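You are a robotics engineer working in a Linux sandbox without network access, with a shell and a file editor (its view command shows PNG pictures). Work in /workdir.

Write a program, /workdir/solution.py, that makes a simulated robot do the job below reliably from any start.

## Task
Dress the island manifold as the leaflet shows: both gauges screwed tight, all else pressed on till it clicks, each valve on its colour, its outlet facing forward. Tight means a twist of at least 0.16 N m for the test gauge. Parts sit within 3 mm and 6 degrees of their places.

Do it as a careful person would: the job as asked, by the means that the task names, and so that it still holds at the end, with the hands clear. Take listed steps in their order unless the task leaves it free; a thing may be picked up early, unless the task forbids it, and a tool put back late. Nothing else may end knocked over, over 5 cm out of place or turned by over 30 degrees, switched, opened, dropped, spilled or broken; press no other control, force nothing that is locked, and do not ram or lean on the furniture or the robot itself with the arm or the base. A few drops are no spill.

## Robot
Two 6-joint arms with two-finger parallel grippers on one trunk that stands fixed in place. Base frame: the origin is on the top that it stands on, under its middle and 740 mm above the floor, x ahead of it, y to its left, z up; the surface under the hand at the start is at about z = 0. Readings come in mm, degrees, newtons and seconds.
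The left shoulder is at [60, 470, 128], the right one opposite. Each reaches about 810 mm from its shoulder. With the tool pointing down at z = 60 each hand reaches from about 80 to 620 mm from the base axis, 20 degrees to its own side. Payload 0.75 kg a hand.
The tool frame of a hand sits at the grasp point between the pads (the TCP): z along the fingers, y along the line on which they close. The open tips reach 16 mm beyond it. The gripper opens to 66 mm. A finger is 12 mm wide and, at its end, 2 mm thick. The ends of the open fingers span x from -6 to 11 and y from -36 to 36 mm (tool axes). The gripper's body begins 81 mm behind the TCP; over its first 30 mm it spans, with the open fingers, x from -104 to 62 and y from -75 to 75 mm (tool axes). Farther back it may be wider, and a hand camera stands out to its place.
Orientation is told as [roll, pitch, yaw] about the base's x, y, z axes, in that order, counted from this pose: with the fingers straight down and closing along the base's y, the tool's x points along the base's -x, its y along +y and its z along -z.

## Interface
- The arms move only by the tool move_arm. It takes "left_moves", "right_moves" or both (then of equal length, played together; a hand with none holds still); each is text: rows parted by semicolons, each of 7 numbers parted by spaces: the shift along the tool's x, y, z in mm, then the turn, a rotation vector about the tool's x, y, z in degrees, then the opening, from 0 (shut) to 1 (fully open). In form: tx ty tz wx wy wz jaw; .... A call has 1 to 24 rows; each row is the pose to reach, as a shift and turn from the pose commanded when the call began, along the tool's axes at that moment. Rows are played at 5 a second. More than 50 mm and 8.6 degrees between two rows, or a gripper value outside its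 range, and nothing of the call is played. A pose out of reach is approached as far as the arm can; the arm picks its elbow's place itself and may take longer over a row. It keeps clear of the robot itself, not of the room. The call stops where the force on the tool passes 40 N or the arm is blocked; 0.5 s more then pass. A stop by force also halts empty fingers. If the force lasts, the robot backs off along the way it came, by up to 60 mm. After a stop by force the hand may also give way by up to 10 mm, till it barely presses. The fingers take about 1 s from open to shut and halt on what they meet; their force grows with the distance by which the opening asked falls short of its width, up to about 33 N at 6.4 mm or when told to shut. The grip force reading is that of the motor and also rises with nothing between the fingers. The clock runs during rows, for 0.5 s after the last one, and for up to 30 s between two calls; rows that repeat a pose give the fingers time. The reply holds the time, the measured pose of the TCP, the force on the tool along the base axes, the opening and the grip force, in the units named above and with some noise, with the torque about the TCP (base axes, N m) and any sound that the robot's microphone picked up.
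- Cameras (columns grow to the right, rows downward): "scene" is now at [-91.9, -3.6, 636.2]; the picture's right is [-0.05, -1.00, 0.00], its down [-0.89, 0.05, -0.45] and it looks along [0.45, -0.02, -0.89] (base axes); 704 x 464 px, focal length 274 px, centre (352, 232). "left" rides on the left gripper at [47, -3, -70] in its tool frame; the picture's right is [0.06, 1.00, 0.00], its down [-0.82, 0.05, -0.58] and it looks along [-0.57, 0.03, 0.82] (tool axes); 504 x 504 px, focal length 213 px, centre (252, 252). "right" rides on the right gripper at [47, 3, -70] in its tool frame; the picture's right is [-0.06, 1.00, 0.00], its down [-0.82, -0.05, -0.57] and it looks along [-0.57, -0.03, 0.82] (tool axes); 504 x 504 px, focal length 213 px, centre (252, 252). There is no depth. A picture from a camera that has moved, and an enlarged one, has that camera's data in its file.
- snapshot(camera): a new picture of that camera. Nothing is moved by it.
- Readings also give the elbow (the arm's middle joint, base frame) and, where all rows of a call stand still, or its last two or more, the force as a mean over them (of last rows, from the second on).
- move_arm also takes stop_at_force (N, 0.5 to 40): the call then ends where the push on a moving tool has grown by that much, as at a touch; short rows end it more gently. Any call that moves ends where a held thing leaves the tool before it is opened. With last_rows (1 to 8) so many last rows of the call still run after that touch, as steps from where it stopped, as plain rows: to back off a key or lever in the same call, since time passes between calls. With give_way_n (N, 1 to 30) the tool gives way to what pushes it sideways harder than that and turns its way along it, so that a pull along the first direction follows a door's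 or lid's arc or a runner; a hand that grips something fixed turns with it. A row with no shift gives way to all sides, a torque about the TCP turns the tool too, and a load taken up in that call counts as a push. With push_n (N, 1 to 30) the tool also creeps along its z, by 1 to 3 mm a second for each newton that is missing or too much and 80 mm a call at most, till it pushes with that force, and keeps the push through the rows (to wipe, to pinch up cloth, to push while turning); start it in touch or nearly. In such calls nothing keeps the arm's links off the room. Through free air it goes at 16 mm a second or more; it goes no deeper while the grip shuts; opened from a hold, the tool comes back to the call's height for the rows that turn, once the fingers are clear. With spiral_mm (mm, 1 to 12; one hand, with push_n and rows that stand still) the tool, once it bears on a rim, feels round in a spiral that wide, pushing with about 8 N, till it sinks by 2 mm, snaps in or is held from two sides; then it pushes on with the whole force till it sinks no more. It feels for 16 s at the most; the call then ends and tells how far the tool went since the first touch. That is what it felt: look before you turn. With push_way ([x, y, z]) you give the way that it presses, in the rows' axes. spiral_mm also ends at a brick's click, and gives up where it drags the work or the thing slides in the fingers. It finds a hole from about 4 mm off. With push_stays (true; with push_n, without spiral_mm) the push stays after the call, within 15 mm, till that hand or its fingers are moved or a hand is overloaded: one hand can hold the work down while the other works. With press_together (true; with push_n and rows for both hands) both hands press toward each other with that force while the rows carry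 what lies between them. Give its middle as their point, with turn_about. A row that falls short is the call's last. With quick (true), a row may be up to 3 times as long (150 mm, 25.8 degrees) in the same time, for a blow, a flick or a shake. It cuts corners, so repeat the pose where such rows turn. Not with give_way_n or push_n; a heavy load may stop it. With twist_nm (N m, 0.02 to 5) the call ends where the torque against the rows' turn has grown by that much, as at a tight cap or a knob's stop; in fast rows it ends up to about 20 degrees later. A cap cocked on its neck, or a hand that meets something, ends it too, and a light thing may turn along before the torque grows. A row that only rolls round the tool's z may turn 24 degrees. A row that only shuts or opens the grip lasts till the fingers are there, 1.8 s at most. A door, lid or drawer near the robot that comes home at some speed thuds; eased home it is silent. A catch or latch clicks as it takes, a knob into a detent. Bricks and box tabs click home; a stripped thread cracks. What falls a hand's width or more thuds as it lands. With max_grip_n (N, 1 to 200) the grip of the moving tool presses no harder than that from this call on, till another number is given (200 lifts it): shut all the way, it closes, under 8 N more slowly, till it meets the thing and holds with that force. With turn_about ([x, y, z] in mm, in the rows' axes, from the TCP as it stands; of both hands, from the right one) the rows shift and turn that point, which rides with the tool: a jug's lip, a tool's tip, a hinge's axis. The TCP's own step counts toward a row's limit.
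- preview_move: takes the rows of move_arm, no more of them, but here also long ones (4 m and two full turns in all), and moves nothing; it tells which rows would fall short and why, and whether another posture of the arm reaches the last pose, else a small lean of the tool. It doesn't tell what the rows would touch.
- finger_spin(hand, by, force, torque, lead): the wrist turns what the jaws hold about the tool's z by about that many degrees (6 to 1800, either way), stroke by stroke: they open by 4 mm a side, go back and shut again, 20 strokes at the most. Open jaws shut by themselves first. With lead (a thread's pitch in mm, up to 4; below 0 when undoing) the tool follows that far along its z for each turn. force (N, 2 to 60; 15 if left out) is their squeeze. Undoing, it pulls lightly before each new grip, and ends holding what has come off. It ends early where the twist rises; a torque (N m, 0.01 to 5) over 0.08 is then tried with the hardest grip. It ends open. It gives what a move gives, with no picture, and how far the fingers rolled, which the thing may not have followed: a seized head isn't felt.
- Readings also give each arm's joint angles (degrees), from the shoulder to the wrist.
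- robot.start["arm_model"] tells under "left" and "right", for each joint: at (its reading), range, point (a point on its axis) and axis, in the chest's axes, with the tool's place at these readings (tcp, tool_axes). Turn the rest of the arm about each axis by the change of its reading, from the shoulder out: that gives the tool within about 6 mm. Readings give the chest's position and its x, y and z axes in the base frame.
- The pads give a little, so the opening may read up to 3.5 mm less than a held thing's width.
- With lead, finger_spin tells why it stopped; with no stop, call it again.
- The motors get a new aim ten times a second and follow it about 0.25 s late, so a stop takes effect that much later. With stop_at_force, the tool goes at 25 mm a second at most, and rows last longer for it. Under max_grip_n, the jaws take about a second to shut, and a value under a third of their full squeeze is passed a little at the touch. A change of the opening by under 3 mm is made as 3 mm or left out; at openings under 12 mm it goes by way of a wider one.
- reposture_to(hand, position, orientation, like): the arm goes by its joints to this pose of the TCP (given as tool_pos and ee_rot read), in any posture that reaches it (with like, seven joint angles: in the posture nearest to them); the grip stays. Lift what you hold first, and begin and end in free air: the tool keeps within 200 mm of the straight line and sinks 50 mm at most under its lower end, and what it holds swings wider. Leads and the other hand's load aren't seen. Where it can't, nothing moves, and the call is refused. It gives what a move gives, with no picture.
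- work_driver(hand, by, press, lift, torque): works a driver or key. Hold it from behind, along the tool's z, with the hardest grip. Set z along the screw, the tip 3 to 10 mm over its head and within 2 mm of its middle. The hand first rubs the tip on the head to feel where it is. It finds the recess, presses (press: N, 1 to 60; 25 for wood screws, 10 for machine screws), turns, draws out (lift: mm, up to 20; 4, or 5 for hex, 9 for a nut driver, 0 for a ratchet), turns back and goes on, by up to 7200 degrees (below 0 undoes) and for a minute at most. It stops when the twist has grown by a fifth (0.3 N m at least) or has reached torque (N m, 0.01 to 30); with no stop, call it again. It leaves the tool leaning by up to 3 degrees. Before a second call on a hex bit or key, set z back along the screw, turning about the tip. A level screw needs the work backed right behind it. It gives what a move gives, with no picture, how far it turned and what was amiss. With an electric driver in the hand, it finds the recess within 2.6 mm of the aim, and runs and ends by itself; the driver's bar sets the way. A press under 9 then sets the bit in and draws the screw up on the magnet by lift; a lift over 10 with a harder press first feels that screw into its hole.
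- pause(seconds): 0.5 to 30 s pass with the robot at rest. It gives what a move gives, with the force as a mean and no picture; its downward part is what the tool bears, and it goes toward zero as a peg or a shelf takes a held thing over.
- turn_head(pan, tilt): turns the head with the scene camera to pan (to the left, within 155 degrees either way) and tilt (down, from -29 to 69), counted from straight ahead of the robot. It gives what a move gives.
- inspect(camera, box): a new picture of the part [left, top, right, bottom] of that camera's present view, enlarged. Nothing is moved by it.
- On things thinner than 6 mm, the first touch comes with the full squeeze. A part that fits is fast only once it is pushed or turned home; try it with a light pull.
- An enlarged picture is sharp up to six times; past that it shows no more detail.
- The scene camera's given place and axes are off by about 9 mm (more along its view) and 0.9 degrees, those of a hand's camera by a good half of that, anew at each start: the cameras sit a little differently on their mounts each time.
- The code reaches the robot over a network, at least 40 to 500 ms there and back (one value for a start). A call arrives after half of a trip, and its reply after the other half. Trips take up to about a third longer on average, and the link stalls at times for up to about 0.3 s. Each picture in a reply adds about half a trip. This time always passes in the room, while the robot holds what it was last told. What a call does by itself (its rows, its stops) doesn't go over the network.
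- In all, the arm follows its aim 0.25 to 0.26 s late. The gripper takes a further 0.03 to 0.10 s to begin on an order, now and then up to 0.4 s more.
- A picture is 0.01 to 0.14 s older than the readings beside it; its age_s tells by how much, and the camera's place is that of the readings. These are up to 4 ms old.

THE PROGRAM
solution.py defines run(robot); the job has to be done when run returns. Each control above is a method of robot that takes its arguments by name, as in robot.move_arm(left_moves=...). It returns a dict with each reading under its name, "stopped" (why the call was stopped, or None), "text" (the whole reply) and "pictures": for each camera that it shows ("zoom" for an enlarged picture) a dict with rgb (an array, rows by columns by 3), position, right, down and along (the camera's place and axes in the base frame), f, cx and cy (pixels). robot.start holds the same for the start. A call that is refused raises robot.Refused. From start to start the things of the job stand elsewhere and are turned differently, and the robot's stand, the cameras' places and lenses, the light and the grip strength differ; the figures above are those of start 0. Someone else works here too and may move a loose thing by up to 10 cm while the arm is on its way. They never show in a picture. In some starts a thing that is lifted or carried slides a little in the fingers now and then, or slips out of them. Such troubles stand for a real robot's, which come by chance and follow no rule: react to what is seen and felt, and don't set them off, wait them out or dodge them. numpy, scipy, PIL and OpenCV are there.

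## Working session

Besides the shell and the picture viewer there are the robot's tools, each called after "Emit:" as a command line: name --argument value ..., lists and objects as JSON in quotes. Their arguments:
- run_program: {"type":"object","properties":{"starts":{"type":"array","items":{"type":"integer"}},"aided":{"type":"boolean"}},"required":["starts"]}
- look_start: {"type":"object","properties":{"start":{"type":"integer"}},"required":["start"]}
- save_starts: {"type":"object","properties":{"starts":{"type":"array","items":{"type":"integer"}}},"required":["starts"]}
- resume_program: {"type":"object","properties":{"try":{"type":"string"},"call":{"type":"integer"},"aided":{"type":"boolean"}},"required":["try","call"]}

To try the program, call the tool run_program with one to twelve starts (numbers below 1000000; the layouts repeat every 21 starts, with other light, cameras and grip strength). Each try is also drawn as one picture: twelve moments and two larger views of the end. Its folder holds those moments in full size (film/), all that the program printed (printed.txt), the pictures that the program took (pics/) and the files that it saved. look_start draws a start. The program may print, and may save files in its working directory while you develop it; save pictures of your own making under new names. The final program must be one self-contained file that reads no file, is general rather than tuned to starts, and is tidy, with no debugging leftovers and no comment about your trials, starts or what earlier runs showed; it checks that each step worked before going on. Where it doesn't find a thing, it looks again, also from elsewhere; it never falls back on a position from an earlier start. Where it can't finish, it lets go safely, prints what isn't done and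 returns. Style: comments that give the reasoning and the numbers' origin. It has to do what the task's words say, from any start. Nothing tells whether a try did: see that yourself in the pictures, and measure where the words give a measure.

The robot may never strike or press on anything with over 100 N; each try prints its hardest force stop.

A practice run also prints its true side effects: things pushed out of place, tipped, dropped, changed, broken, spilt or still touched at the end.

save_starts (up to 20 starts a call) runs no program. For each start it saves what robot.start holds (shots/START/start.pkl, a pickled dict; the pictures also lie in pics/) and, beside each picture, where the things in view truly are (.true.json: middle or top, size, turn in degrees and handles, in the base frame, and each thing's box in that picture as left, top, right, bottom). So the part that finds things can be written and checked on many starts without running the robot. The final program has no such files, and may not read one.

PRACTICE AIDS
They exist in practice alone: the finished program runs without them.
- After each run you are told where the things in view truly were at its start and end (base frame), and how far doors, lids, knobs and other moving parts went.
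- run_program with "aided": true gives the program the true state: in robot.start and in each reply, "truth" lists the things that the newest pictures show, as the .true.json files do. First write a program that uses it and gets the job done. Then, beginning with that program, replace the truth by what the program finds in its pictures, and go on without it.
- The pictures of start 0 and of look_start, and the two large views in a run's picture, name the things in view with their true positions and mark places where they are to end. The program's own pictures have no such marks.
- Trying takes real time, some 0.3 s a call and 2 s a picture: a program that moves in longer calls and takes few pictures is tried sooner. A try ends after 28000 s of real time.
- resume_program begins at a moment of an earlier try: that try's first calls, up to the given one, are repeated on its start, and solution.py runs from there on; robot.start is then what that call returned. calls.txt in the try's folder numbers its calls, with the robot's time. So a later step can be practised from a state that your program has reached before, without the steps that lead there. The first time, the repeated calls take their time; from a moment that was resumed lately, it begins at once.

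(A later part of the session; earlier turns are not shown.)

```bash
cd /workdir; cat src/e_body.py src/f_arm.py
```

```text
# --------------------------------------------------------------------------------------------------
# The robot's body: kinematics, and the room that it takes up.
# --------------------------------------------------------------------------------------------------

# Six joints with a ball wrist. The link lengths are those of robot.start["arm_model"].
SHOULDERS = {"left": (60, 470, 128), "right": (60, -470, 128)}
UPPER_ARM, FOREARM, HAND = (60, 0, 300), 300, 200
FULL_GAP = 66
PAD = shift(3, 0, 7)        # where the pads hold best, in tool axes: the tips then clear the bench beside a lying valve
# The range that plans may use: inside the joints' own, short of a straight elbow (11) and a straight wrist (0).
JOINT_LOW, JOINT_HIGH = np.array([-150, -70, 30, -110, 14, -168]), np.array([150, 66, 168, 110, 120, 168])


def arm_links(shoulder, joints):
    """The frames of upper arm, forearm and tool."""
    q = np.moveaxis(joints, -1, 0)
    upper = shoulder @ rot_z(q[0]) @ rot_y(q[1])
    fore = upper @ shift(*UPPER_ARM) @ rot_y(q[2] - 90)
    return upper, fore, fore @ shift(FOREARM) @ rot_x(q[3]) @ rot_y(q[4]) @ rot_x(q[5]) @ rot_y(90) @ shift(z=HAND)


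def arm_joints(shoulder, tool):
    """The joint angles for a tool pose, elbow up and wrist bent down; NaN out of reach."""
    wrist = inv(shoulder) @ tool @ shift(z=-HAND) @ rot_y(-90)
    x, y, z = np.moveaxis(wrist[..., :3, 3], -1, 0)
    upper, crook, far = norm(UPPER_ARM), bearing(UPPER_ARM[2], UPPER_ARM[0]), norm(wrist[..., :3, 3], axis=-1)
    with np.errstate(invalid="ignore"):
        at_shoulder = np.degrees(np.arccos((upper ** 2 + far ** 2 - FOREARM ** 2) / (2 * upper * far)))
        at_elbow = np.degrees(np.arccos((upper ** 2 + FOREARM ** 2 - far ** 2) / (2 * upper * FOREARM)))
    swing, lean, bend = bearing(x, y), 90 - crook - at_shoulder - bearing(np.hypot(x, y), z), 180 + crook - at_elbow
    rest = rot_y(90 - lean - bend) @ rot_z(-swing) @ wrist
    return np.stack([swing, lean, bend, bearing(-rest[..., 2, 0], rest[..., 1, 0]), angle_between(rest[..., :3, 0], X),
                     bearing(rest[..., 0, 2], rest[..., 0, 1])], -1)


def joint_room(joints):
    """How far the nearest joint is inside its range; below 0 outside of it or out of reach."""
    room = np.minimum(joints - JOINT_LOW, JOINT_HIGH - joints)
    # Rolled inward, the second camera would meet the forearm 20 degrees before the wrist's stop.
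    fold = JOINT_HIGH[4] - joints[..., 4] + 20 * np.minimum(np.cos(np.radians(joints[..., 5])), 0)
    return np.nan_to_num(np.minimum(room.min(-1), fold), nan=-90)


# The gripper in tool axes, measured from pictures. A finger: z, x from, x to, thickness.
FINGER = np.array([(-56, -28, 28, 26), (-12, -8, 17, 12), (16, -1, 7, 2)])
# Its boxes, each x, y and z from and to: rail, hand camera, motor, second camera, its arm, wrist.
GRIPPER_BOXES = [((-36, 38), (-76, 76), (-97, -74)), ((38, 62), (-12, 12), (-92, -68)),
                 ((-44, 14), (-30, 30), (-135, -97)), ((-112, -60), (-26, 26), (-135, -96)),
                 ((-60, -40), (-15, 15), (-135, -115)), ((-30, 30), (-30, 30), (-235, -135))]


def finger_shape(side):
    shape = Shape(10)
    for (z0, *back), (z1, *front) in zip(FINGER, FINGER[1:]):
        low, high = (rectangle((x0, x1), sorted((0, side * thick))) for x0, x1, thick in (back, front))
        shape.prism(SAME, low, z0, z1, OTHER, high)
    return shape.box(SAME, (-26, 26), sorted((0, side * 33)), (-76, -56), OTHER).done()         # its slide


def boxes_shape(*boxes):
    shape = Shape(20)
    for box in boxes:
        shape.box(SAME, *box, OTHER)
    return shape.done()


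FINGER_SHAPES = {side: finger_shape(side) for side in (-1, 1)}
LINK_BOXES = ([((-32, 32), (-50, 50), (0, 330)), ((0, 90), (-50, 50), (270, 330))], [((0, 330), (-45, 45), (-35, 35))], GRIPPER_BOXES)
LINK_SHAPES = [boxes_shape(*boxes) for boxes in LINK_BOXES]
# What stands still on the bench: each arm's plate, turret and motor box, and the camera's mast on its foot.
MAST = shift(z=60) @ rot_y(-15)
STAND_SOLIDS = [Solid(shift(z=-100), 0, 100, 2000), Solid(SAME, 0, 65, 47), Solid(SAME, 65, 140, 38), Solid(MAST, 0, 600, 20)] + [
    solid for x, y, _ in SHOULDERS.values() for solid in (
        Solid(shift(x, y), 0, 22, 104), Solid(shift(x, y), 0, 175, 68), box_solid(shift(x, y), (-200, 0), (-55, 55), (0, 70)))]
STAND = Shape(20).turned(SAME, (48, 0), OTHER, (48, 65), OTHER, (38, 65), OTHER, (38, 140)).turned(MAST, (18, 0), OTHER, (18, 480))
for x, y, _ in SHOULDERS.values():
    STAND.turned(shift(x, y), (104, 0), OTHER, (104, 22), OTHER, (68, 22), OTHER, (68, 175), OTHER, (0, 175))
STAND.done()


def box_balls(box, pitch):
    """Balls (x, y, z, radius) that fill a box out to its edges."""
    radius = min(high - low for low, high in box) / 2
    middles = grid(*[np.linspace(low + radius, high - radius, int(np.ceil((high - low - 2 * radius) / pitch)) + 1)
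                     for low, high in box])
    return np.c_[middles, np.full(len(middles), 1.3 * radius)]


# The arm's links and the gripper's body keep 3 mm more distance than the fingers, whose place is known best.
SPARE = [0, 0, 0, 3]
FOREARM_BALLS = np.array([(x, 0, 0, 42) for x in range(0, 301, 60)]) + SPARE
GRIPPER_BALLS = np.concatenate([box_balls(box, 30) for box in GRIPPER_BOXES]) + SPARE
FINGER_POINTS = np.array([(x, y, z, 0) for z in (16, 11, 5, -3, -12, -23, -34, -45, -56, -66)
                          for x in np.linspace(*(np.interp(z, FINGER[:, 0], FINGER[:, i]) for i in (1, 2)), 3)
                          for y in (0, np.interp(z, FINGER[:, 0], FINGER[:, 3]) + 7 * (z < -50))])


def gripper_balls(gap):
    """In tool axes, for one opening or for each of many."""
    finger = FINGER_POINTS + np.multiply.outer(gap, [(0, 0.5, 0, 0)])
    return np.concatenate([finger, finger * (1, -1, 1, 1), np.broadcast_to(GRIPPER_BALLS, np.shape(gap) + GRIPPER_BALLS.shape)], -2)


def carry_balls(pose, balls):
    middles = carry(pose, balls[..., :3])
    return np.concatenate([middles, np.broadcast_to(balls[..., 3:], middles.shape[:-1] + (1,))], -1)


def finger_things(tool, gap):
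    return [(shape, tool @ shift(y=side * gap / 2)) for side, shape in FINGER_SHAPES.items()]


def gripper_solids(tool, gap):
    """The gripper as an obstacle to the other hand; each finger is a stair of boxes."""
    solids = [box_solid(tool, *box) for box in GRIPPER_BOXES]
    for back, front in itertools.pairwise((-76, -40, -26, -12, 2, 16)):
        x0, x1, thick = (np.interp(back, FINGER[:, 0], FINGER[:, i]) for i in (1, 2, 3))
        solids += [box_solid(tool, (x0, x1), side * (gap / 2 + np.array([0, thick])), (back, front)) for side in (-1, 1)]
    return solids
# --------------------------------------------------------------------------------------------------
# An arm. It is steered in true poses: its readings and commands are off by the joints' offsets, which
# are measured on the manifold, and its commands also have to make up for sag and friction.
# --------------------------------------------------------------------------------------------------

# All four are measured from the difference between commanded and read joint angles.
SAG_PER_M = np.array([0, 1.6, 1.8, 6, 2, 0])                # degrees per metre of the hand's lever
ELBOW_SAG_PER_M = 1.8                                       # the same, for the elbow's lever about the shoulder
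FRICTION = np.array([0.1, 0.55, 0.47, 0.1, 0.25, 0.15])     # degrees by which a moving joint trails
STIFFNESS = np.array([5, 6.5, 6.5, 1.5, 1.35, 1])           # N m per degree
CAMERA_AT = {"left": (47.25, -2.8, -69.9), "right": (47.25, 2.8, -69.9)}
ROW_MM, ROW_DEGREES, ROWS = 45, 8, 24                       # just inside the limits of move_arm


def levers(shoulder, joints, link, point):
    """The shift of a link's point for each joint's turn, in metres per radian."""
    nudged = joints[..., None, :] + 0.01 * np.r_[np.zeros((1, 6)), np.eye(6)]
    places = (arm_links(shoulder, nudged)[link] @ shift(*point))[..., :3, 3]
    return (places[..., 1:, :] - places[..., :1, :]) / np.radians(10)


def row_text(steps, jaw):
    return ";".join(" ".join(f"{value:.3f}" for value in (*step, jaw)) for step in steps)


class Arm:
    def __init__(self, robot, name):
        self.robot, self.name, self.shoulder = robot, name, shift(*SHOULDERS[name])
        self.side = np.sign(SHOULDERS[name][1])
        self.offsets, self.trim, self.way, self.jaw = np.zeros(6), np.zeros(6), np.zeros(6), 1.0
        self.note(robot.start)
        self.command, self.synced = self.read, False
        camera = camera_pose(robot.start["pictures"][name])
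        self.given_mount = inv(self.read) @ camera
        self.given_mount[:3, 3] = CAMERA_AT[name]
        self.mount = self.given_mount
        # The readings of the tool's place and of its camera's place differ by a fixed fraction of a mm.
        self.bias = shift(*(self.read @ self.given_mount - camera)[:3, 3])

    def note(self, reply):
        roll, pitch, yaw = reply[f"{self.name}_ee_rot"]
        self.read = shift(*reply[f"{self.name}_tool_pos"]) @ rot_z(yaw) @ rot_y(pitch) @ rot_x(roll) @ rot_y(180)
        self.gap = reply[f"{self.name}_finger_gap"]
        self.force, self.torque = np.array(reply[f"{self.name}_force"]), np.array(reply[f"{self.name}_wrist_torque"])
        self.stopped = reply.get("stopped")
        self.heard = " ".join(line for line in reply.get("text", "").splitlines() if line.startswith("heard"))

    def joints_at(self, tool):
        return arm_joints(self.shoulder, tool)

    def tool_at(self, joints):
        return arm_links(self.shoulder, joints)[2]

    @property
    def joints(self):
        return self.joints_at(self.read) + self.offsets

    @property
    def tool(self):
        return self.tool_at(self.joints)

    def read_joints(self, picture):
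        return self.joints_at(self.bias @ camera_pose(picture) @ inv(self.given_mount))

    def aim(self, joints):
        """The joint angles to command so that the arm comes to the given ones."""
        sag = (SAG_PER_M * levers(self.shoulder, joints, 2, (0, 0, -100))[..., 2]
               + ELBOW_SAG_PER_M * levers(self.shoulder, joints, 0, UPPER_ARM)[..., 2])
        return joints - self.offsets + sag + self.trim

    def send(self, poses, **options):
        """Play commanded poses as rows. False if the robot stopped them."""
        for first in range(0, len(poses), ROWS):
            rows = poses[first:first + ROWS]
            reply = self.robot.move_arm(**{f"{self.name}_moves": row_text(to_step(inv(self.command) @ rows), self.jaw)}, **options)
            self.note(reply)
            self.command = rows[-1]
            if self.stopped or "out of reach" in reply["text"]:
                self.command, self.synced = self.tool_at(self.aim(self.joints)), False
                self.stopped = self.stopped or "out of reach"
                return False
        return True

    def sync(self):
        """After a stop the robot's command is known only roughly: set it anew, in free air."""
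        if not self.synced:
            goal = self.tool_at(self.aim(self.joints))
            angles = Rotation.from_matrix((goal @ rot_y(180))[:3, :3]).as_euler("xyz", degrees=True)
            swing, lean, bend, twist, pitch, roll = self.joints_at(goal).tolist()
            like = [-self.side * swing, lean, 0, bend, -self.side * twist, pitch, -self.side * roll]
            self.note(self.robot.reposture_to(hand=self.name, position=goal[:3, 3].tolist(), orientation=angles.tolist(), like=like))
            self.command, self.synced = goal, True

    def rows_along(self, aims, step):
        """Rows that lead from the present command through the aims, straight in joint angles."""
        corners = np.r_[[self.joints_at(self.command)], aims]
        fine = np.concatenate([corners[:1]] + [np.linspace(a, b, 13)[1:] for a, b in zip(corners, corners[1:])])
        poses = self.tool_at(fine)
        hops = to_step(inv(poses[:-1]) @ poses[1:])
        effort = np.r_[0, np.cumsum(np.maximum(norm(hops[:, :3], axis=1) / step, norm(hops[:, 3:], axis=1) / ROW_DEGREES) + 1e-6)]
        stops = np.linspace(0, effort[-1], int(effort[-1]) + 2)[1:]
        return self.tool_at(np.stack([np.interp(stops, effort, angles) for angles in fine.T], -1))

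    def follow(self, path, step=ROW_MM, way=None, **options):
        """Go through true joint angles. Each joint is aimed ahead by its friction, in its last direction or in way."""
        path = np.atleast_2d(path)
        if joint_room(path).min() < -5:
            raise Trouble("a pose is out of reach")
        if way is None:
            way = np.clip(np.diff(np.r_[[self.joints], path], axis=0) / FRICTION, -1, 1)
        rows = self.rows_along(self.aim(path) + FRICTION * way, step)
        return self.send(np.r_[rows, rows[-1:]], **options)

    def line(self, goal, start=None):
        """Joint angles along the straight line to a true pose."""
        start = self.tool if start is None else start
        step = to_step(inv(start) @ goal)
        count = int(max(norm(step[:3]) / 20, norm(step[3:]) / 5)) + 1
        return self.joints_at(start @ from_step(np.arange(1, count + 1)[:, None] / count * step))

    def slide(self, goal, step=15):
        if not self.follow(self.line(goal), step):
            raise Trouble(f"the {self.name} arm was stopped: {self.stopped}")

    def heading(self, goal, direction):
        """The sense in which each joint turns as the tool passes goal in that direction."""
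        return np.where(self.joints_at(goal) > self.joints_at(shift(*(-10 * direction)) @ goal), 1.0, -1.0)

    def settle(self, goal, direction, tolerance, point=SAME):
        """Bring the tool's point to its place at goal, ready to go on in direction without a sideways lurch.

        A joint sticks within its friction, so each try backs all joints off and comes in anew from the same side."""
        joints, self.way = self.joints_at(goal), self.heading(goal, direction)
        if joint_room(joints) < -5:
            raise Trouble("a pose is out of reach")
        for _ in range(5):
            back, there = self.aim(joints) + np.array([-(FRICTION + 0.25), FRICTION]) * self.way
            rows = self.rows_along([back], 20)
            if not self.send(np.r_[rows, rows[-1:], self.tool_at(np.array([(back + there) / 2, there, there]))]):
                raise Trouble(f"the {self.name} arm was stopped: {self.stopped}")
            miss = to_step(inv(goal @ point) @ self.tool @ point)
            if norm(miss[:3]) < tolerance and norm(miss[3:]) < 0.7:
                break
            self.trim = np.clip(self.trim + joints - self.joints, -2.5, 2.5)

    def advance(self, goal, step, push=0.0):
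        """Go on from a settled pose. To push down, each joint is aimed ahead by as much as that force bends it."""
        joints = self.joints_at(goal)
        bend = levers(self.shoulder, joints, 2, PAD[:3, 3]) @ (-push * Z) / STIFFNESS
        rows = self.rows_along([self.aim(joints) + FRICTION * self.way + bend], step)
        return self.send(np.r_[rows, rows[-1:]])

    def roll(self, angle, step, sink=0.0, **options):
        """Roll the wrist alone, and go along the tool's z by sink."""
        count = int(np.ceil(abs(angle) / step))
        shares = np.arange(1, count + 1) / count
        return self.send(self.command @ shift(z=sink * shares) @ rot_z(angle * shares), **options)

    def set_jaw(self, gap, **options):
        self.jaw = float(np.clip(gap / FULL_GAP, 0, 1))
        self.send(np.array([self.command] * 2), **options)
```

```bash
cd /workdir; cat src/g_world.py src/h_measure.py
```

```text
# --------------------------------------------------------------------------------------------------
# The world: what is known to be where, pictures of it, and ways through it.
# --------------------------------------------------------------------------------------------------

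TRAVEL_ROOM = 16                                            # mm kept from everything on the way
MM_PER_DEGREE = np.array([10, 10, 8, 3.5, 3.5, 2])          # the most that a joint's turn moves the hand


def pointing_down(x, y, z, yaw=0.0):
    """A tool pose with the fingers straight down; at yaw 0 its camera looks along the base's x."""
    return shift(x, y, z) @ rot_z(yaw) @ rot_y(180)


class Part:
    """A loose or fitted part. While a hand holds it, grip is its pose in that hand's tool frame."""

    def __init__(self, kind, pose):
        self.kind, self.pose = kind, pose
        self.seat = self.hand = self.grip = self.width = None
        self.home = False                                   # on its seat and clicked or tight
        self.cleared = False                                # known to stay in reach while the manifold is dressed
        self.failed = []                                    # arms and tool poses with which taking it went wrong

    @property
    def place(self):
        return (self.pose @ self.kind.middle)[:3, 3]


class World:
    def __init__(self, robot):
        self.robot = robot
        self.arms = [Arm(robot, name) for name in SHOULDERS]
        self.manifold = self.leaflet = self.block = None
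        self.parts, self.wood, self.scene_fix = [], {}, SAME
        self.lost_near, self.calm = np.array([150.0, 0, 0]), True

    def other(self, arm):
        return self.arms[arm is self.arms[0]]

    def load(self, arm):
        return next((part for part in self.parts if part.hand is arm), None)

    @property
    def loose(self):
        return [part for part in self.parts if not part.hand and not part.seat]

    def on_seat(self, seat):
        return next((part for part in self.parts if part.seat is seat), None)

    def things(self, *without):
        """Shapes and poses of all that is known to stand on the bench."""
        fixed = zip((MANIFOLD, LEAFLET, BLOCK), (self.manifold, self.leaflet, self.block))
        loose = [(part.kind.shape, part.pose) for part in self.parts if not part.hand and part not in without]
        return [thing for thing in fixed if thing[1] is not None] + loose

    def solids(self, *without):
        fixed = zip((MANIFOLD_SOLIDS, LEAFLET_SOLIDS, [BLOCK_SOLID]), (self.manifold, self.leaflet, self.block))
        loose = [(part.kind.solids, part.pose) for part in self.parts if not part.hand and part not in without]
        return STAND_SOLIDS + [solid.moved(pose) for solids, pose in [*fixed, *loose] if pose is not None for solid in solids]

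    def arm_solids(self, arm):
        upper, fore, tool = arm_links(arm.shoulder, arm.joints)
        solids = [box_solid(link, *box) for link, boxes in zip((upper, fore), LINK_BOXES) for box in boxes]
        load = self.load(arm)
        return solids + gripper_solids(tool, arm.gap) + ([solid.moved(tool @ load.grip) for solid in load.kind.solids] if load else [])

    # Pictures

    def screens(self, looking=None):
        things = [(STAND, SAME)]
        for arm in self.arms:
            if arm is not looking:
                links = arm_links(arm.shoulder, arm.joints)
                things += [*zip(LINK_SHAPES, links), *finger_things(links[2], arm.gap)]
        return things

    def view(self, camera, picture, pose, screens):
        if camera not in self.wood:
            # The bench top is each camera's grey card: it fills most of the first picture.
            plain = View(picture, pose, np.ones(3))
            pixels = plain.project(grid(range(120, 560, 10), range(-560, 570, 10), [0]))
            column, row = pixels[plain.holds(pixels)].astype(int).T
            self.wood[camera] = np.median(picture["rgb"][row, column], 0)
        return View(picture, pose, self.wood[camera], screens)

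    def look(self, arm):
        """The view from a hand; its joints and tool are those at the moment of the picture."""
        picture = self.robot.snapshot(camera=arm.name)["pictures"][arm.name]
        read = arm.read_joints(picture)
        tool = arm.tool_at(read + arm.offsets)
        view = self.view(arm.name, picture, tool @ arm.mount, self.screens(arm) + finger_things(tool, arm.gap))
        view.arm, view.read, view.tool = arm, read, tool
        return view

    def look_scene(self, point=None, half=(0, 0)):
        """The view from the head, whole or enlarged to so many mm to each side of a point and above and below it."""
        if point is None:
            picture = self.robot.snapshot(camera="scene")["pictures"]["scene"]
        else:
            whole = self.overview
            reach = np.minimum(np.multiply(half, whole.per_mm(point)), whole.size / 2 - 1)
            middle = np.clip(whole.project(point), reach, whole.size - reach)
            box = np.r_[middle - reach, middle + reach].astype(int).tolist()
            picture = self.robot.inspect(camera="scene", box=box)["pictures"]["zoom"]
        view = self.view("scene", picture, self.scene_fix @ camera_pose(picture), self.screens())
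        if point is None:
            self.overview = view
        return view

    # Ways

    def room(self, arm, joints, solids, gap, extra=np.zeros((0, 4))):
        """The clearance of forearm and hand, with extra balls in the tool frame, at each set of joint angles."""
        room, reached = np.full(len(joints), -99.0), joint_room(joints) > -5
        _, fore, tool = arm_links(arm.shoulder, joints[reached])
        hand = gripper_balls(np.broadcast_to(gap, len(joints))[reached])
        balls = np.concatenate([carry_balls(fore, FOREARM_BALLS), carry_balls(tool, hand), carry_balls(tool, extra)], 1)
        room[reached] = clearance(balls, solids)
        return room

    def route(self, arm, goal):
        """The shortest free way to goal that is straight in joint angles, with up to two corners; None if there is none."""
        start, load = arm.joints, self.load(arm)
        solids = self.solids() + self.arm_solids(self.other(arm))
        gap, extra = (arm.gap, carry_balls(load.grip, load.kind.balls)) if load else (arm.jaw * FULL_GAP, np.zeros((0, 4)))
        ends = np.array([start, goal])
        end_room, end_places = self.room(arm, ends, solids, gap, extra), arm.tool_at(ends)[:, :3, 3]
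        # Corners: the ends lifted, and points between them with the arm leant back, which lifts the hand and draws it in.
        lifted = arm.joints_at(shift(z=[[40], [90], [150]]) @ arm.tool_at(ends)).reshape(-1, 6)
        leant = [start + share * (goal - start) + (0, -lean, fold * lean, 0, (1 - fold) * lean / 2, 0)
                 for share in (0, 0.5, 1) for lean in (8, 18, 32) for fold in (0, 0.9)]
        corners = np.r_[lifted, leant, [self.parking(arm)]]
        nodes = np.r_[ends, corners[self.room(arm, corners, solids, gap, extra) > TRAVEL_ROOM]]
        length = norm((nodes[:, None] - nodes) * MM_PER_DEGREE, axis=2)

        @functools.cache
        def free(a, b):
            joints = np.linspace(nodes[a], nodes[b], int(length[a, b] / 15) + 2)
            away = norm(arm.tool_at(joints)[:, None, :3, 3] - end_places, axis=2)
            # An end may be closer to things than the way should be; then the room has to grow from there.
            needed = np.minimum(TRAVEL_ROOM, np.min(end_room - 2 + 0.15 * away, 1))
            return np.all(self.room(arm, joints, solids, gap, extra) >= needed)

        ways = [(0, *via, 1) for count in range(3) for via in itertools.permutations(range(2, len(nodes)), count)]
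        for way in sorted(ways, key=lambda way: sum(length[leg] + 40 for leg in itertools.pairwise(way))):
            if all(free(*leg) for leg in itertools.pairwise(way)):
                return nodes[list(way[1:])]
        return None

    def travel(self, arm, goal):
        """Take the arm to these joint angles, if need be after getting the other arm out of the way."""
        if joint_room(goal) < -5:
            raise Trouble("a pose is out of reach")
        other = self.other(arm)
        if not self.parked(other) and not self.load(other):
            if self.room(arm, goal[None], self.arm_solids(other), FULL_GAP)[0] < 30 or self.route(arm, goal) is None:
                if not self.parked(arm, goal):
                    self.park(other)
        corners = self.route(arm, goal)
        if corners is None:
            raise Trouble(f"the {arm.name} arm finds no free way")
        arm.trim = np.zeros(6)
        arm.sync()
        for corner in corners:                              # a call each: the arm trails its rows and would cut the corners
            if not arm.follow(corner):
                raise Trouble(f"the {arm.name} arm was stopped: {arm.stopped}")

    def parking(self, arm):
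        """Beside the bench's working area and above all on it, out of the head's sight of it."""
        return arm.joints_at(pointing_down(270, 500 * arm.side, 280))

    def parked(self, arm, joints=None):
        return np.abs((arm.joints if joints is None else joints) - self.parking(arm)).max() < 8

    def park(self, arm):
        if not self.parked(arm):
            self.travel(arm, self.parking(arm))
# --------------------------------------------------------------------------------------------------
# Measuring the manifold, and by it the errors of the arms and the cameras.
# --------------------------------------------------------------------------------------------------


def search_bench(view, points, materials, signs, around, reach, turn, step):
    """The pose within reach mm and turn degrees of around at which the points have their materials (sign -1: have not)."""
    shifts = grid(span(reach, step), span(reach, step), [0])[:, None]
    best = []
    for yaw in span(turn, step / 3):
        votes = np.sum(signs * evidence(view, carry(around @ rot_z(yaw), points) + shifts, materials)[0], 1)
        best.append((votes.max(), shift(*shifts[votes.argmax(), 0]) @ around @ rot_z(yaw)))
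    return max(best, key=lambda found: found[0])[1]


def search_turn(view, pose, turn):
    """The manifold's rough pose in the view of a camera that may be turned by up to so many degrees."""
    points, materials, _ = skin(MANIFOLD, carry(inv(pose), view.eye), 70)
    turns = view.pose @ from_step(grid([0], [0], [0], *[span(turn, 1.75)] * 3)) @ inv(view.pose)
    return turns[evidence(view, carry(turns @ pose, points), materials)[0].sum(1).argmax()] @ pose


def fit_manifold(world, view, pose, reaches, sigma=(15, 15, 15, 5, 5, 5)):
    """The manifold's pose as this view has it."""
    fitted = [(part.kind.shape, inv(world.manifold) @ part.pose) for part in world.parts if part.seat]
    load = [(part.kind.shape, part.hand.tool @ part.grip) for part in world.parts if part.hand]
    return fit_edges([(MANIFOLD, SAME)], pose, [view], placed(fitted, pose) + load, pose @ shift(z=50), sigma, reaches)


def find_manifold(world):
    """Roughly, from the head: its place is known to a centimetre only."""
    whole = world.look_scene()
    pose = shift(330)                                       # the middle of where both arms reach
    for reach, turn, step in ((200, 30, 10), (12, 4, 3)):
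        points, materials, _ = skin(MANIFOLD, carry(inv(pose), whole.eye), 50)
        pose = search_bench(whole, points, materials, 1, pose, reach, turn, step)
    close = world.look_scene(carry(pose, (0, 0, 40)), (250, 140))
    fit = fit_edges([(MANIFOLD, SAME)], pose, [close], [], pose, (15, 15, 8, 1, 1, 4), (8, 4, 2, 1.5))
    if fit.share < 0.4:
        raise Trouble("the manifold is not in sight")
    return close, fit.pose


def find_leaflet(world):
    whole = world.look_scene()
    others = [(MANIFOLD, world.manifold)]
    whole.cover(others + whole.screens)
    # White things stand behind it too, so its outline counts: white just inside of its sides and foot, none outside.
    rim = np.r_[grid((-235, -220, -200, -185, 185, 200, 220, 235), range(15, 240, 25)), grid(range(-180, 181, 20), (-25, -10, 10, 25))]
    inside = (np.abs(rim[:, 0]) < 210) & (rim[:, 1] > 0)
    points = carry(LEAFLET_SHEET, np.c_[0 * rim[:, 0], rim])
    pose = search_bench(whole, points, WHITE, np.where(inside, 1, -1), world.manifold @ shift(220), 150, 24, 10)
    return fit_edges([(LEAFLET, SAME)], pose, [whole], others, pose, (20, 20, 0.1, 0.1, 0.1, 8), (20, 10, 6, 4)).pose


def flat(pose):
    return shift(*pose[:2, 3]) @ rot_z(bearing(*pose[:2, 0]))


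def looking_at(arm, target, distance, yaw, tilt=0.0, roll=0.0):
    """Tool poses whose camera has target in the middle of its picture; at yaw 0 it looks away from the shoulder."""
    x, y, z = np.moveaxis(np.asarray(target, float), -1, 0)
    outward = bearing(x - arm.shoulder[0, 3], y - arm.shoulder[1, 3])
    return (shift(x, y, z) @ rot_z(outward + yaw) @ rot_y(-tilt) @ rot_x(roll) @ rot_y(180)
            @ shift(*np.moveaxis(-np.multiply.outer(distance, arm.mount[:3, 2]) - arm.mount[:3, 3], -1, 0)))


def stations(world, arm, count):
    """Joint angles from which the hand sees the manifold, spread as widely as can be over all joints."""
    x, y, distance, yaw, tilt, roll = grid((-40, 60), (-20, 60, 140), (230, 290), range(-150, 151, 30), (-24, -8, 10), (-18, 0, 18)).T
    target = carry(world.manifold, np.c_[x, y * arm.side, 50 + 0 * x])
    tools = looking_at(arm, target, distance, yaw, tilt, roll)
    joints = arm.joints_at(tools)
    # The arm is not measured yet and may be 25 mm from where it reads.
    joints = joints[(joint_room(joints) > 6) & (tools[:, 2, 3] > 160) & (tools[:, 2, 2] < -0.85)]
    joints = joints[world.room(arm, joints, world.solids(), FULL_GAP) >= 30]
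    spread = joints / joints.std(0)
    chosen = [norm(spread - spread.mean(0), axis=1).argmin()]
    while len(chosen) < count:
        chosen.append(norm(spread[:, None] - spread[chosen], axis=2).min(1).argmax())
    return sorted(joints[chosen], key=lambda station: station[5])


def adjust(world, sightings):
    """Solve for the manifold's place, the joints' offsets and the cameras' mounts; returns each sighting's misfit."""
    # What to expect of them, from the robot's description: the manifold, then joints and mount of each arm.
    sigma = np.r_[30, 30, 5, [1.5, 1.5, 1.5, 3, 3, 3, 6, 6, 10, 0.5, 0.5, 0.5] * 2]
    first = world.manifold

    def misfits(values):
        world.manifold = first @ shift(*values[:2]) @ rot_z(values[2])
        for arm, own in zip(world.arms, values[3:].reshape(2, 12)):
            arm.offsets, arm.mount = own[:6], arm.given_mount @ from_step(own[6:])
        poses = [inv(world.manifold) @ view.arm.tool_at(view.read + view.arm.offsets) @ view.arm.mount @ seen for view, seen in sightings]
        # Flexing that offsets can't express leaves about 0.7 mm and 0.25 degrees.
        return to_step(shift(z=-50) @ np.array(poses) @ shift(z=50)) / (0.7, 0.7, 0.7, 0.25, 0.25, 0.25)

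    solved = least_squares(lambda scaled: np.r_[misfits(scaled * sigma).ravel(), scaled], np.zeros(27), loss="soft_l1", f_scale=2)
    return np.sqrt(np.mean(misfits(solved.x * sigma) ** 2, 1))


def register(world, view, seen):
    """Correct a view's pose, given where it has the manifold."""
    fix = world.manifold @ inv(seen)
    view.pose = fix @ view.pose
    view.screens = [(shape, pose if shape is STAND else fix @ pose) for shape, pose in view.screens]


def calibrate(world):
    """Returns the hands' views, which also show what lies close to the manifold."""
    close, seen = find_manifold(world)
    world.manifold = flat(seen)
    world.leaflet = find_leaflet(world)
    sightings = []
    for arm in world.arms:
        good = 0
        for station in stations(world, arm, 7):
            world.travel(arm, station)
            view = world.look(arm)
            fit = fit_manifold(world, view, search_turn(view, world.manifold, 7), (12, 6, 3, 1.5))
            if fit.share > 0.45 and fit.count > 150:
                sightings.append((view, inv(view.pose) @ fit.pose))
                adjust(world, sightings)
                good += 1
        world.park(arm)
        if good < 4:
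            raise Trouble(f"the {arm.name} hand doesn't see the manifold well")
    world.scene_fix = world.manifold @ inv(seen) @ world.scene_fix
    world.leaflet = find_leaflet(world)
    for view, seen in sightings:
        register(world, view, view.pose @ seen)
    return [view for view, _ in sightings]
```

```bash
cd /workdir; cat src/i_find.py src/j_plan.py
```

```text
# --------------------------------------------------------------------------------------------------
# Finding the loose parts.
# --------------------------------------------------------------------------------------------------


def upright(pose):
    return pose[2, 2] > 0.97


def level(pose):
    """A round part's pose, spun about its axis so that its y is level: then some of its grasps close level too."""
    return pose if abs(pose[2, 2]) > 0.97 else pose @ rot_z(bearing(*pose[2, :2]) + 180)


def in_block(kind, pose):
    return kind in (RED_PIPE, BLUE_PIPE) and upright(pose)


def on_bench(place):
    """Within the arms' reach, on the bench that they stand on."""
    return -120 < place[0] < 720 and abs(place[1]) < 650


def part_skin(kind, pose, view):
    points, materials, area = skin_in_view(kind.shape, pose, view)
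    free = points[:, 2] > (BLOCK_TOP if in_block(kind, pose) else -np.inf)
    return points[free], materials[free], area


def support(kind, pose, view, reach=0.0, step=1.0):
    """Slide the part over the bench by up to reach. At the best place: the mm2 that speak for it, those in sight, the pose."""
    points, materials, area = part_skin(kind, pose, view)
    shifts = grid(span(reach, step), span(reach, step), [0])
    votes, shows = evidence(view, points + shifts[:, None], materials)
    best = np.argmax(votes.sum(1) - 0.05 * norm(shifts, axis=1))
    return votes[best].sum() * area, shows[best].sum() * area, shift(*shifts[best]) @ pose


def patches(view, material):
    """The middle pixels of patches of that material which no known thing accounts for."""
    covered = cv2.dilate(np.isfinite(view.depth).astype(np.uint8), np.ones((2, 2))).repeat(4, 0).repeat(4, 1)
    mask = (LIKELIEST[view.bins] == material) & (EVIDENCE[material, view.bins] > 0.5) & (covered[:view.size[1], :view.size[0]] == 0)
    _, _, stats, middles = cv2.connectedComponentsWithStats(cv2.morphologyEx(mask.astype(np.uint8), cv2.MORPH_OPEN, np.ones((2, 2))))
    places = view.on_level(middles, 20)
    # The smallest mark is a valve's band seen end on, the largest a gauge's dial.
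    return [middle for middle, place, area in zip(middles[1:], places[1:], stats[1:, 4])
            if on_bench(place) and area > 12 and 50 < area / view.per_mm(place) ** 2 < 3500]


def explain(kind, view, pixel, material, rests):
    """The pose, among the ways to rest, in which the part has that material at the pixel and suits the picture best."""
    tries = []
    for rest in rests:
        for yaw in range(0, 360, 20) if kind.outlet or abs(rest[2, 2]) < 0.97 else [0]:
            pose = shift(*view.on_level(pixel[None], (rest @ kind.middle)[2, 3])[0, :2]) @ rot_z(yaw) @ rest
            points, materials, _ = part_skin(kind, pose, view)
            if np.any(materials == material):
                mark = points[materials == material].mean(0)
                tries.append(support(kind, shift(*(view.on_level(pixel[None], mark[2])[0] - mark)) @ pose, view, 10, 5))
    if not tries:
        return None
    pose = max(tries, key=lambda found: found[0])[2]
    middle = shift(*(pose @ kind.middle)[:2, 3])
    tries = [support(kind, middle @ rot_z(yaw) @ inv(middle) @ pose, view, 4, 2) for yaw in (0, -7, 7, -14, 14)]
    return max(tries, key=lambda found: found[0])


def rested(kind, pose):
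    """The pose set right onto the bench, if it is nearly so: the bench is known better than a picture tells height and lean."""
    middle = pose @ kind.middle
    for rest in kind.rests:
        own = middle if kind.outlet or abs(rest[2, 2]) > 0.97 else level(middle)
        miss = own @ inv(rest @ kind.middle)
        if angle_between(miss[:3, 2], Z) < 10 and abs(middle[2, 3] - (rest @ kind.middle)[2, 3]) < 7:
            turned = rot_z(bearing(*miss[:2, 0])) @ rest
            return shift(*(middle - turned @ kind.middle)[:2, 3]) @ turned
    return pose


def fit_resting(kind, pose, views, others, reaches):
    """Fit a part that rests on something: free to slide and turn, but hardly to rise or lean."""
    frame = shift(*(pose @ kind.middle)[:3, 3])
    if in_block(kind, pose):
        others = others + [(BLOCK, shift(*pose[:2, 3]))]
    fit = fit_edges([(kind.shape, SAME)], pose, views, others, frame, (8, 8, 1, 1, 1, 12), reaches)
    fit.pose = rested(kind, fit.pose)
    return fit


class Candidate:
    """A part that one view suggests, weighed in all views."""

    def __init__(self, kind, pose, views):
        self.kind, self.pose = kind, pose
        self.weigh(views)

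    def weigh(self, views):
        place = (self.pose @ self.kind.middle)[:3, 3]
        views = [view for view in views if view.holds(view.project(place), -20)]
        speaks, shows = np.array([support(self.kind, self.pose, view, 3, 3)[:2] for view in views] + [(0, 1)]).T
        sharpness = np.array([min(view.per_mm(place), 1.5) for view in views] + [1])
        self.views = [views[i] for i in np.argsort(-speaks[:-1] * sharpness[:-1])[:3] if speaks[i] > 0]
        self.share = np.sum(speaks * sharpness) / np.sum(shows * sharpness)
        self.area = speaks.max()


def missing(world):
    counts = {kind: sum(seat.kind is kind for seat in SEATS) - sum(part.kind is kind for part in world.parts) for kind in KINDS}
    return [kind for kind, count in counts.items() if count > 0]


def place_block(world):
    """The block is of the bench's colour, so it is placed by the two pipes in it."""
    feet = [part.pose[:3, 3] for part in world.parts if in_block(part.kind, part.pose) and not part.seat and not part.hand]
    if len(feet) == 2:
        world.block = shift(*np.mean(feet, 0)[:2]) @ rot_z(bearing(*(feet[0] - feet[1])[:2]) + 90)


def detect(world, views, unusual=False):
    """Add those of the missing parts that the views show."""
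    for view in views:
        view.uncover()
        view.cover(world.things(*world.parts) + view.screens)
        view.cover([(part.kind.shape, part.pose) for part in world.parts], 30)
    # A cap looks much like a piece of a valve, so the first round only takes what accounts for more than a cap can.
    for least, view in itertools.product((600, 150), views):
        candidates, wanted = [], missing(world)
        for material in {mark for kind in wanted for mark in kind.marks}:
            for pixel, kind in itertools.product(patches(view, material), wanted):
                found = material in kind.marks and explain(kind, view, pixel, material, kind.rests[:None if unusual else kind.usual])
                if found and found[0] > max(least, 0.3 * found[1]):
                    candidates.append(Candidate(kind, found[2], views))
        # The part that accounts for most goes first, and hides its pixels from the smaller ones that might be a piece of it.
        for candidate in sorted(candidates, key=lambda candidate: -candidate.area * candidate.share):
            candidate.weigh(views)
            if candidate.kind in missing(world) and candidate.share > 0.35 and candidate.area * candidate.share > least:
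                fit = fit_resting(candidate.kind, candidate.pose, candidate.views, world.things(), (5, 3, 2))
                core = grid([0], [0], np.linspace(8, candidate.kind.length - 8, 5), [0])
                apart = in_block(candidate.kind, fit.pose) or clearance(carry_balls(fit.pose[None], core), world.solids())[0] > 2
                if fit.share > 0.35 and fit.count > 30 and apart:
                    world.parts.append(Part(candidate.kind, fit.pose))
                    place_block(world)
                    for other in views:
                        other.cover([(candidate.kind.shape, fit.pose)], 30)


def scene_tiles(world):
    """The bench as the head sees it, enlarged about three times."""
    return [world.look_scene(np.array([x, y, 0.0]), (250, 180)) for x in (130, 450) for y in (400, 0, -400)]


def lookout(world, arm, target, yaws=range(-150, 151, 30), distance=240):
    """The nearest free joint angles from which the hand looks steeply down on target; None if there are none."""
    yaw, tilt = grid(yaws, (-30, -15, 0, 15)).T
    tools = looking_at(arm, target, distance, yaw, tilt)
    joints = arm.joints_at(tools)
    free = (joint_room(joints) > 3) & (world.room(arm, joints, world.solids(), FULL_GAP) > TRAVEL_ROOM + 4)
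    cost = np.abs(tilt + 30) + 0.2 * np.abs(joints[:, 5] - arm.joints[5])
    return joints[free][cost[free].argmin()] if free.any() else None


def survey(world, views=(), near=(), unusual=False):
    """Look for the missing parts: from the head, then with the hands wherever the head's sight is blocked."""
    for arm in world.arms:
        world.park(arm)
    views = scene_tiles(world) + list(views)
    detect(world, views, unusual)
    round_manifold = carry(world.manifold, [(130, 120, 0), (130, -120, 0), (0, 270, 0), (0, -270, 0), (0, 70, 0), (0, -70, 0)])
    beside = [(x, side * y, 0) for x, y in ((500, 330), (300, 520), (20, 150)) for side in (1, -1)]
    for target in np.array([*near, *round_manifold, *beside]):
        if not missing(world):
            break
        arm = world.arms[int(target[1] < 0)]
        station = lookout(world, arm, target)
        if station is not None:
            world.travel(arm, station)
            views.insert(0, world.look(arm))
            detect(world, views[:1], unusual)
# --------------------------------------------------------------------------------------------------
# Planning: which hand takes a part, how, and by what way it gets to its seat. A part goes there
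# directly, or from hand to hand, or it is first set down where it can be taken better.
# Choices are rated in one measure of cost; an easy pick or fit costs about 5, an impossible one inf.
# --------------------------------------------------------------------------------------------------

TAKE_PLAY, LEAVE_PLAY = 7, 4        # how far from a part each finger is opened to take it and to let it go
# In a tight place one finger goes down closer to the part, or even wedges it aside: that finger's play, and the cost of it.
TIGHT_PLAYS = ((3, 8), (-1.5, 30))
LIFT = 45                           # how far a part is lifted straight up; that gets a pipe out of its block
EXTRA_STEP = 30                     # the cost of a handover, or of setting a part down and taking it again
STUCK = 300                         # costs above this stand for places from which no way to the seat is known yet

# hold: the tool's pose in the part's frame; width: the part's between the pads; gap: the opening on the way in.
Pick = collections.namedtuple("Pick", "cost arm hold width gap", defaults=(np.inf, None, None, None, None))


def cheapest(*choices):
    return min(choices, key=lambda choice: choice[0])


def stand_off(kind, holds):
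    """How far back along its z the tool has to be for its tips to be well clear of the part."""
    x, _, z = np.moveaxis(carry(inv(holds), kind.balls[:, :3]), -1, 0)
    return 36 - np.min(np.where(np.abs(x) < 28, z, 0), -1)


class Grasps:
    """The ways to hold a kind of part: the fingers close across its axis, at any tilt and any spin round it."""

    def __init__(self, kind):
        self.spins = np.arange(0, 360, 7.5)
        rank, self.tilt, self.spin = grid(range(len(kind.holds)), range(-165, 181, 15), self.spins).T
        height = np.take(kind.holds, rank.astype(int))
        pad = shift(z=7) if kind is GAUGE else PAD                  # a gauge has to be on the axis that the wrist rolls about
        self.holds = shift(z=height) @ rot_z(self.spin) @ rot_y(180 + self.tilt) @ inv(pad)
        self.width = np.array([2 * kind.radius_between(h - 6, h + 6) for h in height])
        self.back, free = stand_off(kind, self.holds), np.ones(len(height), bool)
        for back, play in ((0, 2), (0, TAKE_PLAY), (12, LEAVE_PLAY), (24, LEAVE_PLAY)):
            balls = carry_balls(self.holds[free] @ shift(z=-back), gripper_balls(self.width[free] + 2 * play))
            free[free] = clearance(balls, kind.solids, 2.0) > 1.5
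        self.cost = np.where(free, 2 * rank, np.inf)
        self.fits = free & (rank < kind.fits) & (np.abs(self.tilt) <= (0 if kind is GAUGE else 45)) & (self.spin % 15 == 0)

    def beside(self, hold, width):
        """The cost of each fitting grasp while the other hand has the part."""
        cost, near = np.full(len(self.holds), np.inf), np.flatnonzero(self.fits)
        for back, gap in ((0, width), (0, width + 2 * TAKE_PLAY), (20, width)):
            balls = carry_balls(self.holds[near] @ shift(z=-back), gripper_balls(self.width[near] + 2 * TAKE_PLAY))
            room = clearance(balls, gripper_solids(hold, gap), 15.0)
            cost[near] = np.where(room > 5, np.maximum(60 / np.maximum(room, 5), np.nan_to_num(cost[near], posinf=0)), np.inf)
            near = near[room > 5]
        return cost

    @functools.cache
    def beside_grasp(self, index):
        return self.beside(self.holds[index], self.width[index])

    def distinct(self, cost, count):
        """The cheapest grasps, one for each height and tilt."""
        table = cost.reshape(-1, len(self.spins))
        rows = [row for row in np.argsort(table.min(1))[:count] if np.isfinite(table[row].min())]
        return [row * len(self.spins) + table[row].argmin() for row in rows]


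grasps_of = functools.cache(Grasps)


def tips_height(tools, gap):
    return tools[:, 2, 3] + 3 * tools[:, 2, 0] + 16 * tools[:, 2, 2] - 4 * np.abs(tools[:, 2, 0]) - (gap / 2 + 2) * np.abs(tools[:, 2, 1])


def rate(world, arm, tools, gap, back, solids, strict=True, wanted=True):
    """The cost of working at each tool pose. A part goes in and out straight up and down, the empty hand along its z by back.

    Plans are strict, so that a grip that comes out a little askew still serves."""
    cost, tilt = np.full(len(tools), np.inf), angle_between(tools[:, :3, 2], -Z)
    gap = np.minimum(np.broadcast_to(gap, len(tools)), FULL_GAP)
    index = np.flatnonzero(wanted & (tilt < (50 if strict else 62)) & (tips_height(tools, gap) > (1 if strict else -1)))
    behind = tools[index] @ shift(z=-np.broadcast_to(back, len(tools))[index])
    joints = arm.joints_at(np.array([tools[index], behind, shift(z=LIFT) @ tools[index]]))
    reach, room = joint_room(joints).min(0) + (-2 if strict else 3), np.full(len(index), np.inf)
    for way_point in joints[:2]:
        good = (reach > 0) & (room > 0)
        clear = world.room(arm, way_point[good], solids[1:], gap[index[good]])          # the first solid is the bench
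        room[good] = np.minimum(room[good], clear + (-1 if strict else 1))
    good = (reach > 0) & (room > 0)
    cost[index[good]] = 60 / (room[good] + 1) + 60 / (reach[good] + 4) + (tilt[index[good]] / 15) ** 2
    return cost


def seat_pose(world, seat):
    return world.manifold @ seat.pose


def off_board(world, place):
    """How far a place is from the manifold's board, seen from above."""
    return norm(np.maximum(np.abs(carry(inv(world.manifold), place)[:2]) - (89, 200), 0))


class Planner:
    """Plans for one part and its seat; the seats before that one count as filled."""

    def __init__(self, world, part, seat):
        self.world, self.part, self.seat, self.grasps = world, part, seat, grasps_of(part.kind)
        filled = [other.seat for other in world.parts]
        self.to_come = [solid.moved(seat_pose(world, other)) for other in SEATS[:SEATS.index(seat)] if other not in filled
                        for solid in other.kind.solids]
        self.solids = world.solids(part)

    def fit_cost(self):
        """For each arm, the cost of fitting the part with each grasp."""
        grasps, costs = self.grasps, {}
        for arm in self.world.arms:
            cost = grasps.cost + rate(self.world, arm, seat_pose(self.world, self.seat) @ grasps.holds, grasps.width + 2 * LEAVE_PLAY,
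                                      grasps.back, self.solids + self.to_come, wanted=grasps.fits)
            if not self.part.kind.outlet:                           # a round part may go on at any spin
                cost = cost.reshape(-1, len(grasps.spins)).min(1).repeat(len(grasps.spins))
            costs[arm] = cost
        return costs

    def picks(self, arm, pose, solids):
        """For each grasp, the best way to come by it at that pose: a Pick of arrays."""
        grasps, best = self.grasps, None
        floor = BOARD_TOP * (off_board(self.world, (pose @ self.part.kind.middle)[:3, 3]) == 0)
        wanted = np.isfinite(grasps.cost) & (grasps.spin % (15 if abs(pose[2, 2]) > 0.97 else 7.5) == 0)
        for play, extra, side in [(TAKE_PLAY, 0, 0), *((*tight, side) for tight in TIGHT_PLAYS for side in (-1, 1))]:
            if best and best.cost.min() < extra + 8:
                break
            holds, gap = grasps.holds @ shift(y=side * (TAKE_PLAY - play) / 2), grasps.width + TAKE_PLAY + play
            # A hand that leans stays back, so that its lower tip clears the bench; the part is then held nearer the tips.
            back = np.clip(1.1 * (floor + 2.2 - tips_height(pose @ holds, gap)), 0, 5.5)
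            holds = holds @ shift(z=-back)
            cost = grasps.cost + extra + 1.5 * back + rate(self.world, arm, pose @ holds, gap, grasps.back, solids, wanted=wanted)
            for failed in (tool for hand, tool in self.part.failed if hand is arm):
                miss = to_step(inv(failed) @ pose @ holds)
                cost += 40 * ((norm(miss[:, :3], axis=1) < 25) & (norm(miss[:, 3:], axis=1) < 25))
            best = best or Pick(cost, [arm] * len(cost), holds, grasps.width, gap)
            better = cost < best.cost
            best.cost[better], best.hold[better], best.gap[better] = cost[better], holds[better], gap[better]
        return best

    def best_pick(self, pose, solids):
        """The pick of the best way from pose to the seat without setting the part down, with the whole way's cost."""
        best = Pick()
        for arm in self.world.arms:
            picks, taker_cost = self.picks(arm, pose, solids), self.fit_cost[self.world.other(arm)]
            total = picks.cost + self.fit_cost[arm]
            for index in self.grasps.distinct(picks.cost, 12):
                if picks.cost[index] + EXTRA_STEP + taker_cost.min() < min(best.cost, total.min()):
                    handed = picks.cost[index] + EXTRA_STEP + np.min(taker_cost + self.grasps.beside_grasp(index))
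                    total[index] = min(total[index], handed)
            best = cheapest(best, Pick(total.min(), *(field[total.argmin()] for field in picks[1:])))
        return best

    def prospect(self, pose):
        """The cost from a place on; where no way is known, a part is better off upright and between the arms."""
        return min(self.best_pick(pose, self.solids + self.to_come).cost, STUCK + angle_between(pose[:3, 2], Z) + abs(pose[1, 3]) / 4)

    def spots(self):
        """Free places on the bench, the roomy and near ones first."""
        places = grid(range(90, 500, 25), range(-400, 401, 25), [20])
        room = clearance(np.c_[places, 0 * places[:, 0]][:, None], self.solids[1:], 90.0)
        order = np.argsort(0.1 * norm(places - self.part.place, axis=1) - room)
        spots = []
        for place in places[order[room[order] > self.part.kind.radius + 22]]:
            if all(norm(place - other) > 45 for other in spots):
                spots.append(place)
        return spots

    def best_put(self, picks, strict=True):
        """Which of the picks, and which resting pose to set the part down in, lead on best: cost, pick and pose."""
        kind, best = self.part.kind, (np.inf, Pick(), None)
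        rests = [rest for rest in kind.rests if not in_block(kind, rest) and rest[2, 2] > self.part.pose[2, 2] - 0.5]
        for count, spot in enumerate(self.spots() if picks else []):
            for rest in rests:
                spins = rot_z([0] if kind.outlet or abs(rest[2, 2]) > 0.97 else range(0, 360, 10))
                poses = shift(*spot[:2]) @ rot_z(range(0, 360, 15))[:, None] @ shift(*-(rest @ kind.middle)[:2, 3]) @ rest @ spins
                poses = poses.reshape(-1, 4, 4)
                puts = [pick.cost + rate(self.world, pick.arm, poses @ pick.hold, pick.width + 2 * LEAVE_PLAY,
                                         stand_off(kind, pick.hold), self.solids, strict) for pick in picks]
                choice, turn = np.unravel_index(np.argmin(puts), np.shape(puts))
                cost = puts[choice][turn] + EXTRA_STEP + 0.5 * count
                if cost + 10 < best[0]:
                    best = cheapest(best, (cost + self.prospect(rested(kind, poses[turn])), picks[choice], poses[turn]))
            if best[0] < min(pick.cost for pick in picks) + 60 + 6 * count:      # the longer the search, the less choosy
                break
        return best

    def pick_to_move(self):
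        choices = []
        for arm in self.world.arms:
            picks = self.picks(arm, self.part.pose, self.solids)
            choices += [Pick(*(field[index] for field in picks)) for index in self.grasps.distinct(picks.cost, 8)]
        cost, pick, _ = self.best_put(choices)
        return pick._replace(cost=cost)

    def pick(self):
        best = self.best_pick(self.part.pose, self.solids)
        return best if best.cost < 90 else cheapest(best, self.pick_to_move())

    def ease(self, solids):
        return min(self.picks(arm, self.part.pose, solids).cost.min() for arm in self.world.arms)

    def walled_in(self):
        """Whether the parts that are fitted before it would make the part much harder to take."""
        lasting = self.world.solids(*self.world.loose)
        return off_board(self.world, self.part.place) < 120 and self.ease(lasting + self.to_come) > self.ease(lasting) + 15

    def blocker(self):
        """The loose part that is most in the way of taking this one, if any is."""
        near = [other for other in self.world.loose if other is not self.part and norm(other.place - self.part.place) < 130]
        if near and self.ease(self.world.solids(self.part, *near)) + 40 < self.ease(self.solids):
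            return min(near, key=lambda other: (self.ease(self.world.solids(self.part, other)), norm(other.place - self.part.place)))
        return None

    def fit(self):
        """Cost and spin with which the holding hand can fit the part."""
        part = self.part
        spins = rot_z([0] if part.kind.outlet else range(0, 360, 15))
        tools = seat_pose(self.world, self.seat) @ spins @ inv(part.grip)
        cost = rate(self.world, part.hand, tools, part.width + 2 * LEAVE_PLAY, stand_off(part.kind, inv(part.grip)), self.solids, False)
        if part.kind is GAUGE and (angle_between(part.grip[:3, 2], -Z) > 4 or norm(carry(part.grip, (0, 0, 36))[:2]) > 4):
            cost += np.inf
        return cost.min(), spins[cost.argmin()]

    def handover(self):
        """The other hand's pick, and the part's pose in the air for it."""
        world, part, grasps = self.world, self.part, self.grasps
        giver, taker = part.hand, world.other(part.hand)
        cost = self.fit_cost[taker] + grasps.beside(inv(part.grip), part.width)
        # In front of the manifold, and rather low, where a part that slips doesn't fall far.
        x, y, z, heading, slope, spin = grid((150, 230), (-70, 0, 70), (130, 200, 270), range(0, 360, 30), (0, 30, 60, 90), range(0, 360, 30)).T
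        poses = shift(x, y, z) @ rot_z(heading) @ rot_y(slope) @ rot_z(spin) @ inv(part.kind.middle)
        way = shift(z=[0, -60])
        gives = giver.joints_at((poses @ inv(part.grip))[:, None] @ way)
        reached = joint_room(gives).min(1) > 5
        poses, gives, effort = poses[reached], gives[reached], 150 / joint_room(gives[reached]).min(1) + z[reached] / 40
        found = []
        for index in (index for index in np.argsort(cost)[:10] if np.isfinite(cost[index])):
            takes = taker.joints_at((poses @ grasps.holds[index])[:, None] @ way)
            reach = joint_room(takes).min(1)
            found += [(cost[index] + effort[i] + 150 / reach[i], index, i, takes[i]) for i in np.flatnonzero(reach > 5)]
        for _, index, i, takes in sorted(found, key=lambda choice: choice[0]):
            if all(world.room(arm, joints, self.solids, FULL_GAP).min() > TRAVEL_ROOM + 4 for arm, joints in ((giver, gives[i]), (taker, takes))):
                width = grasps.width[index]
                return Pick(cost[index] + EXTRA_STEP, taker, grasps.holds[index], width, width + 2 * TAKE_PLAY), poses[i]
        return Pick(), None
```

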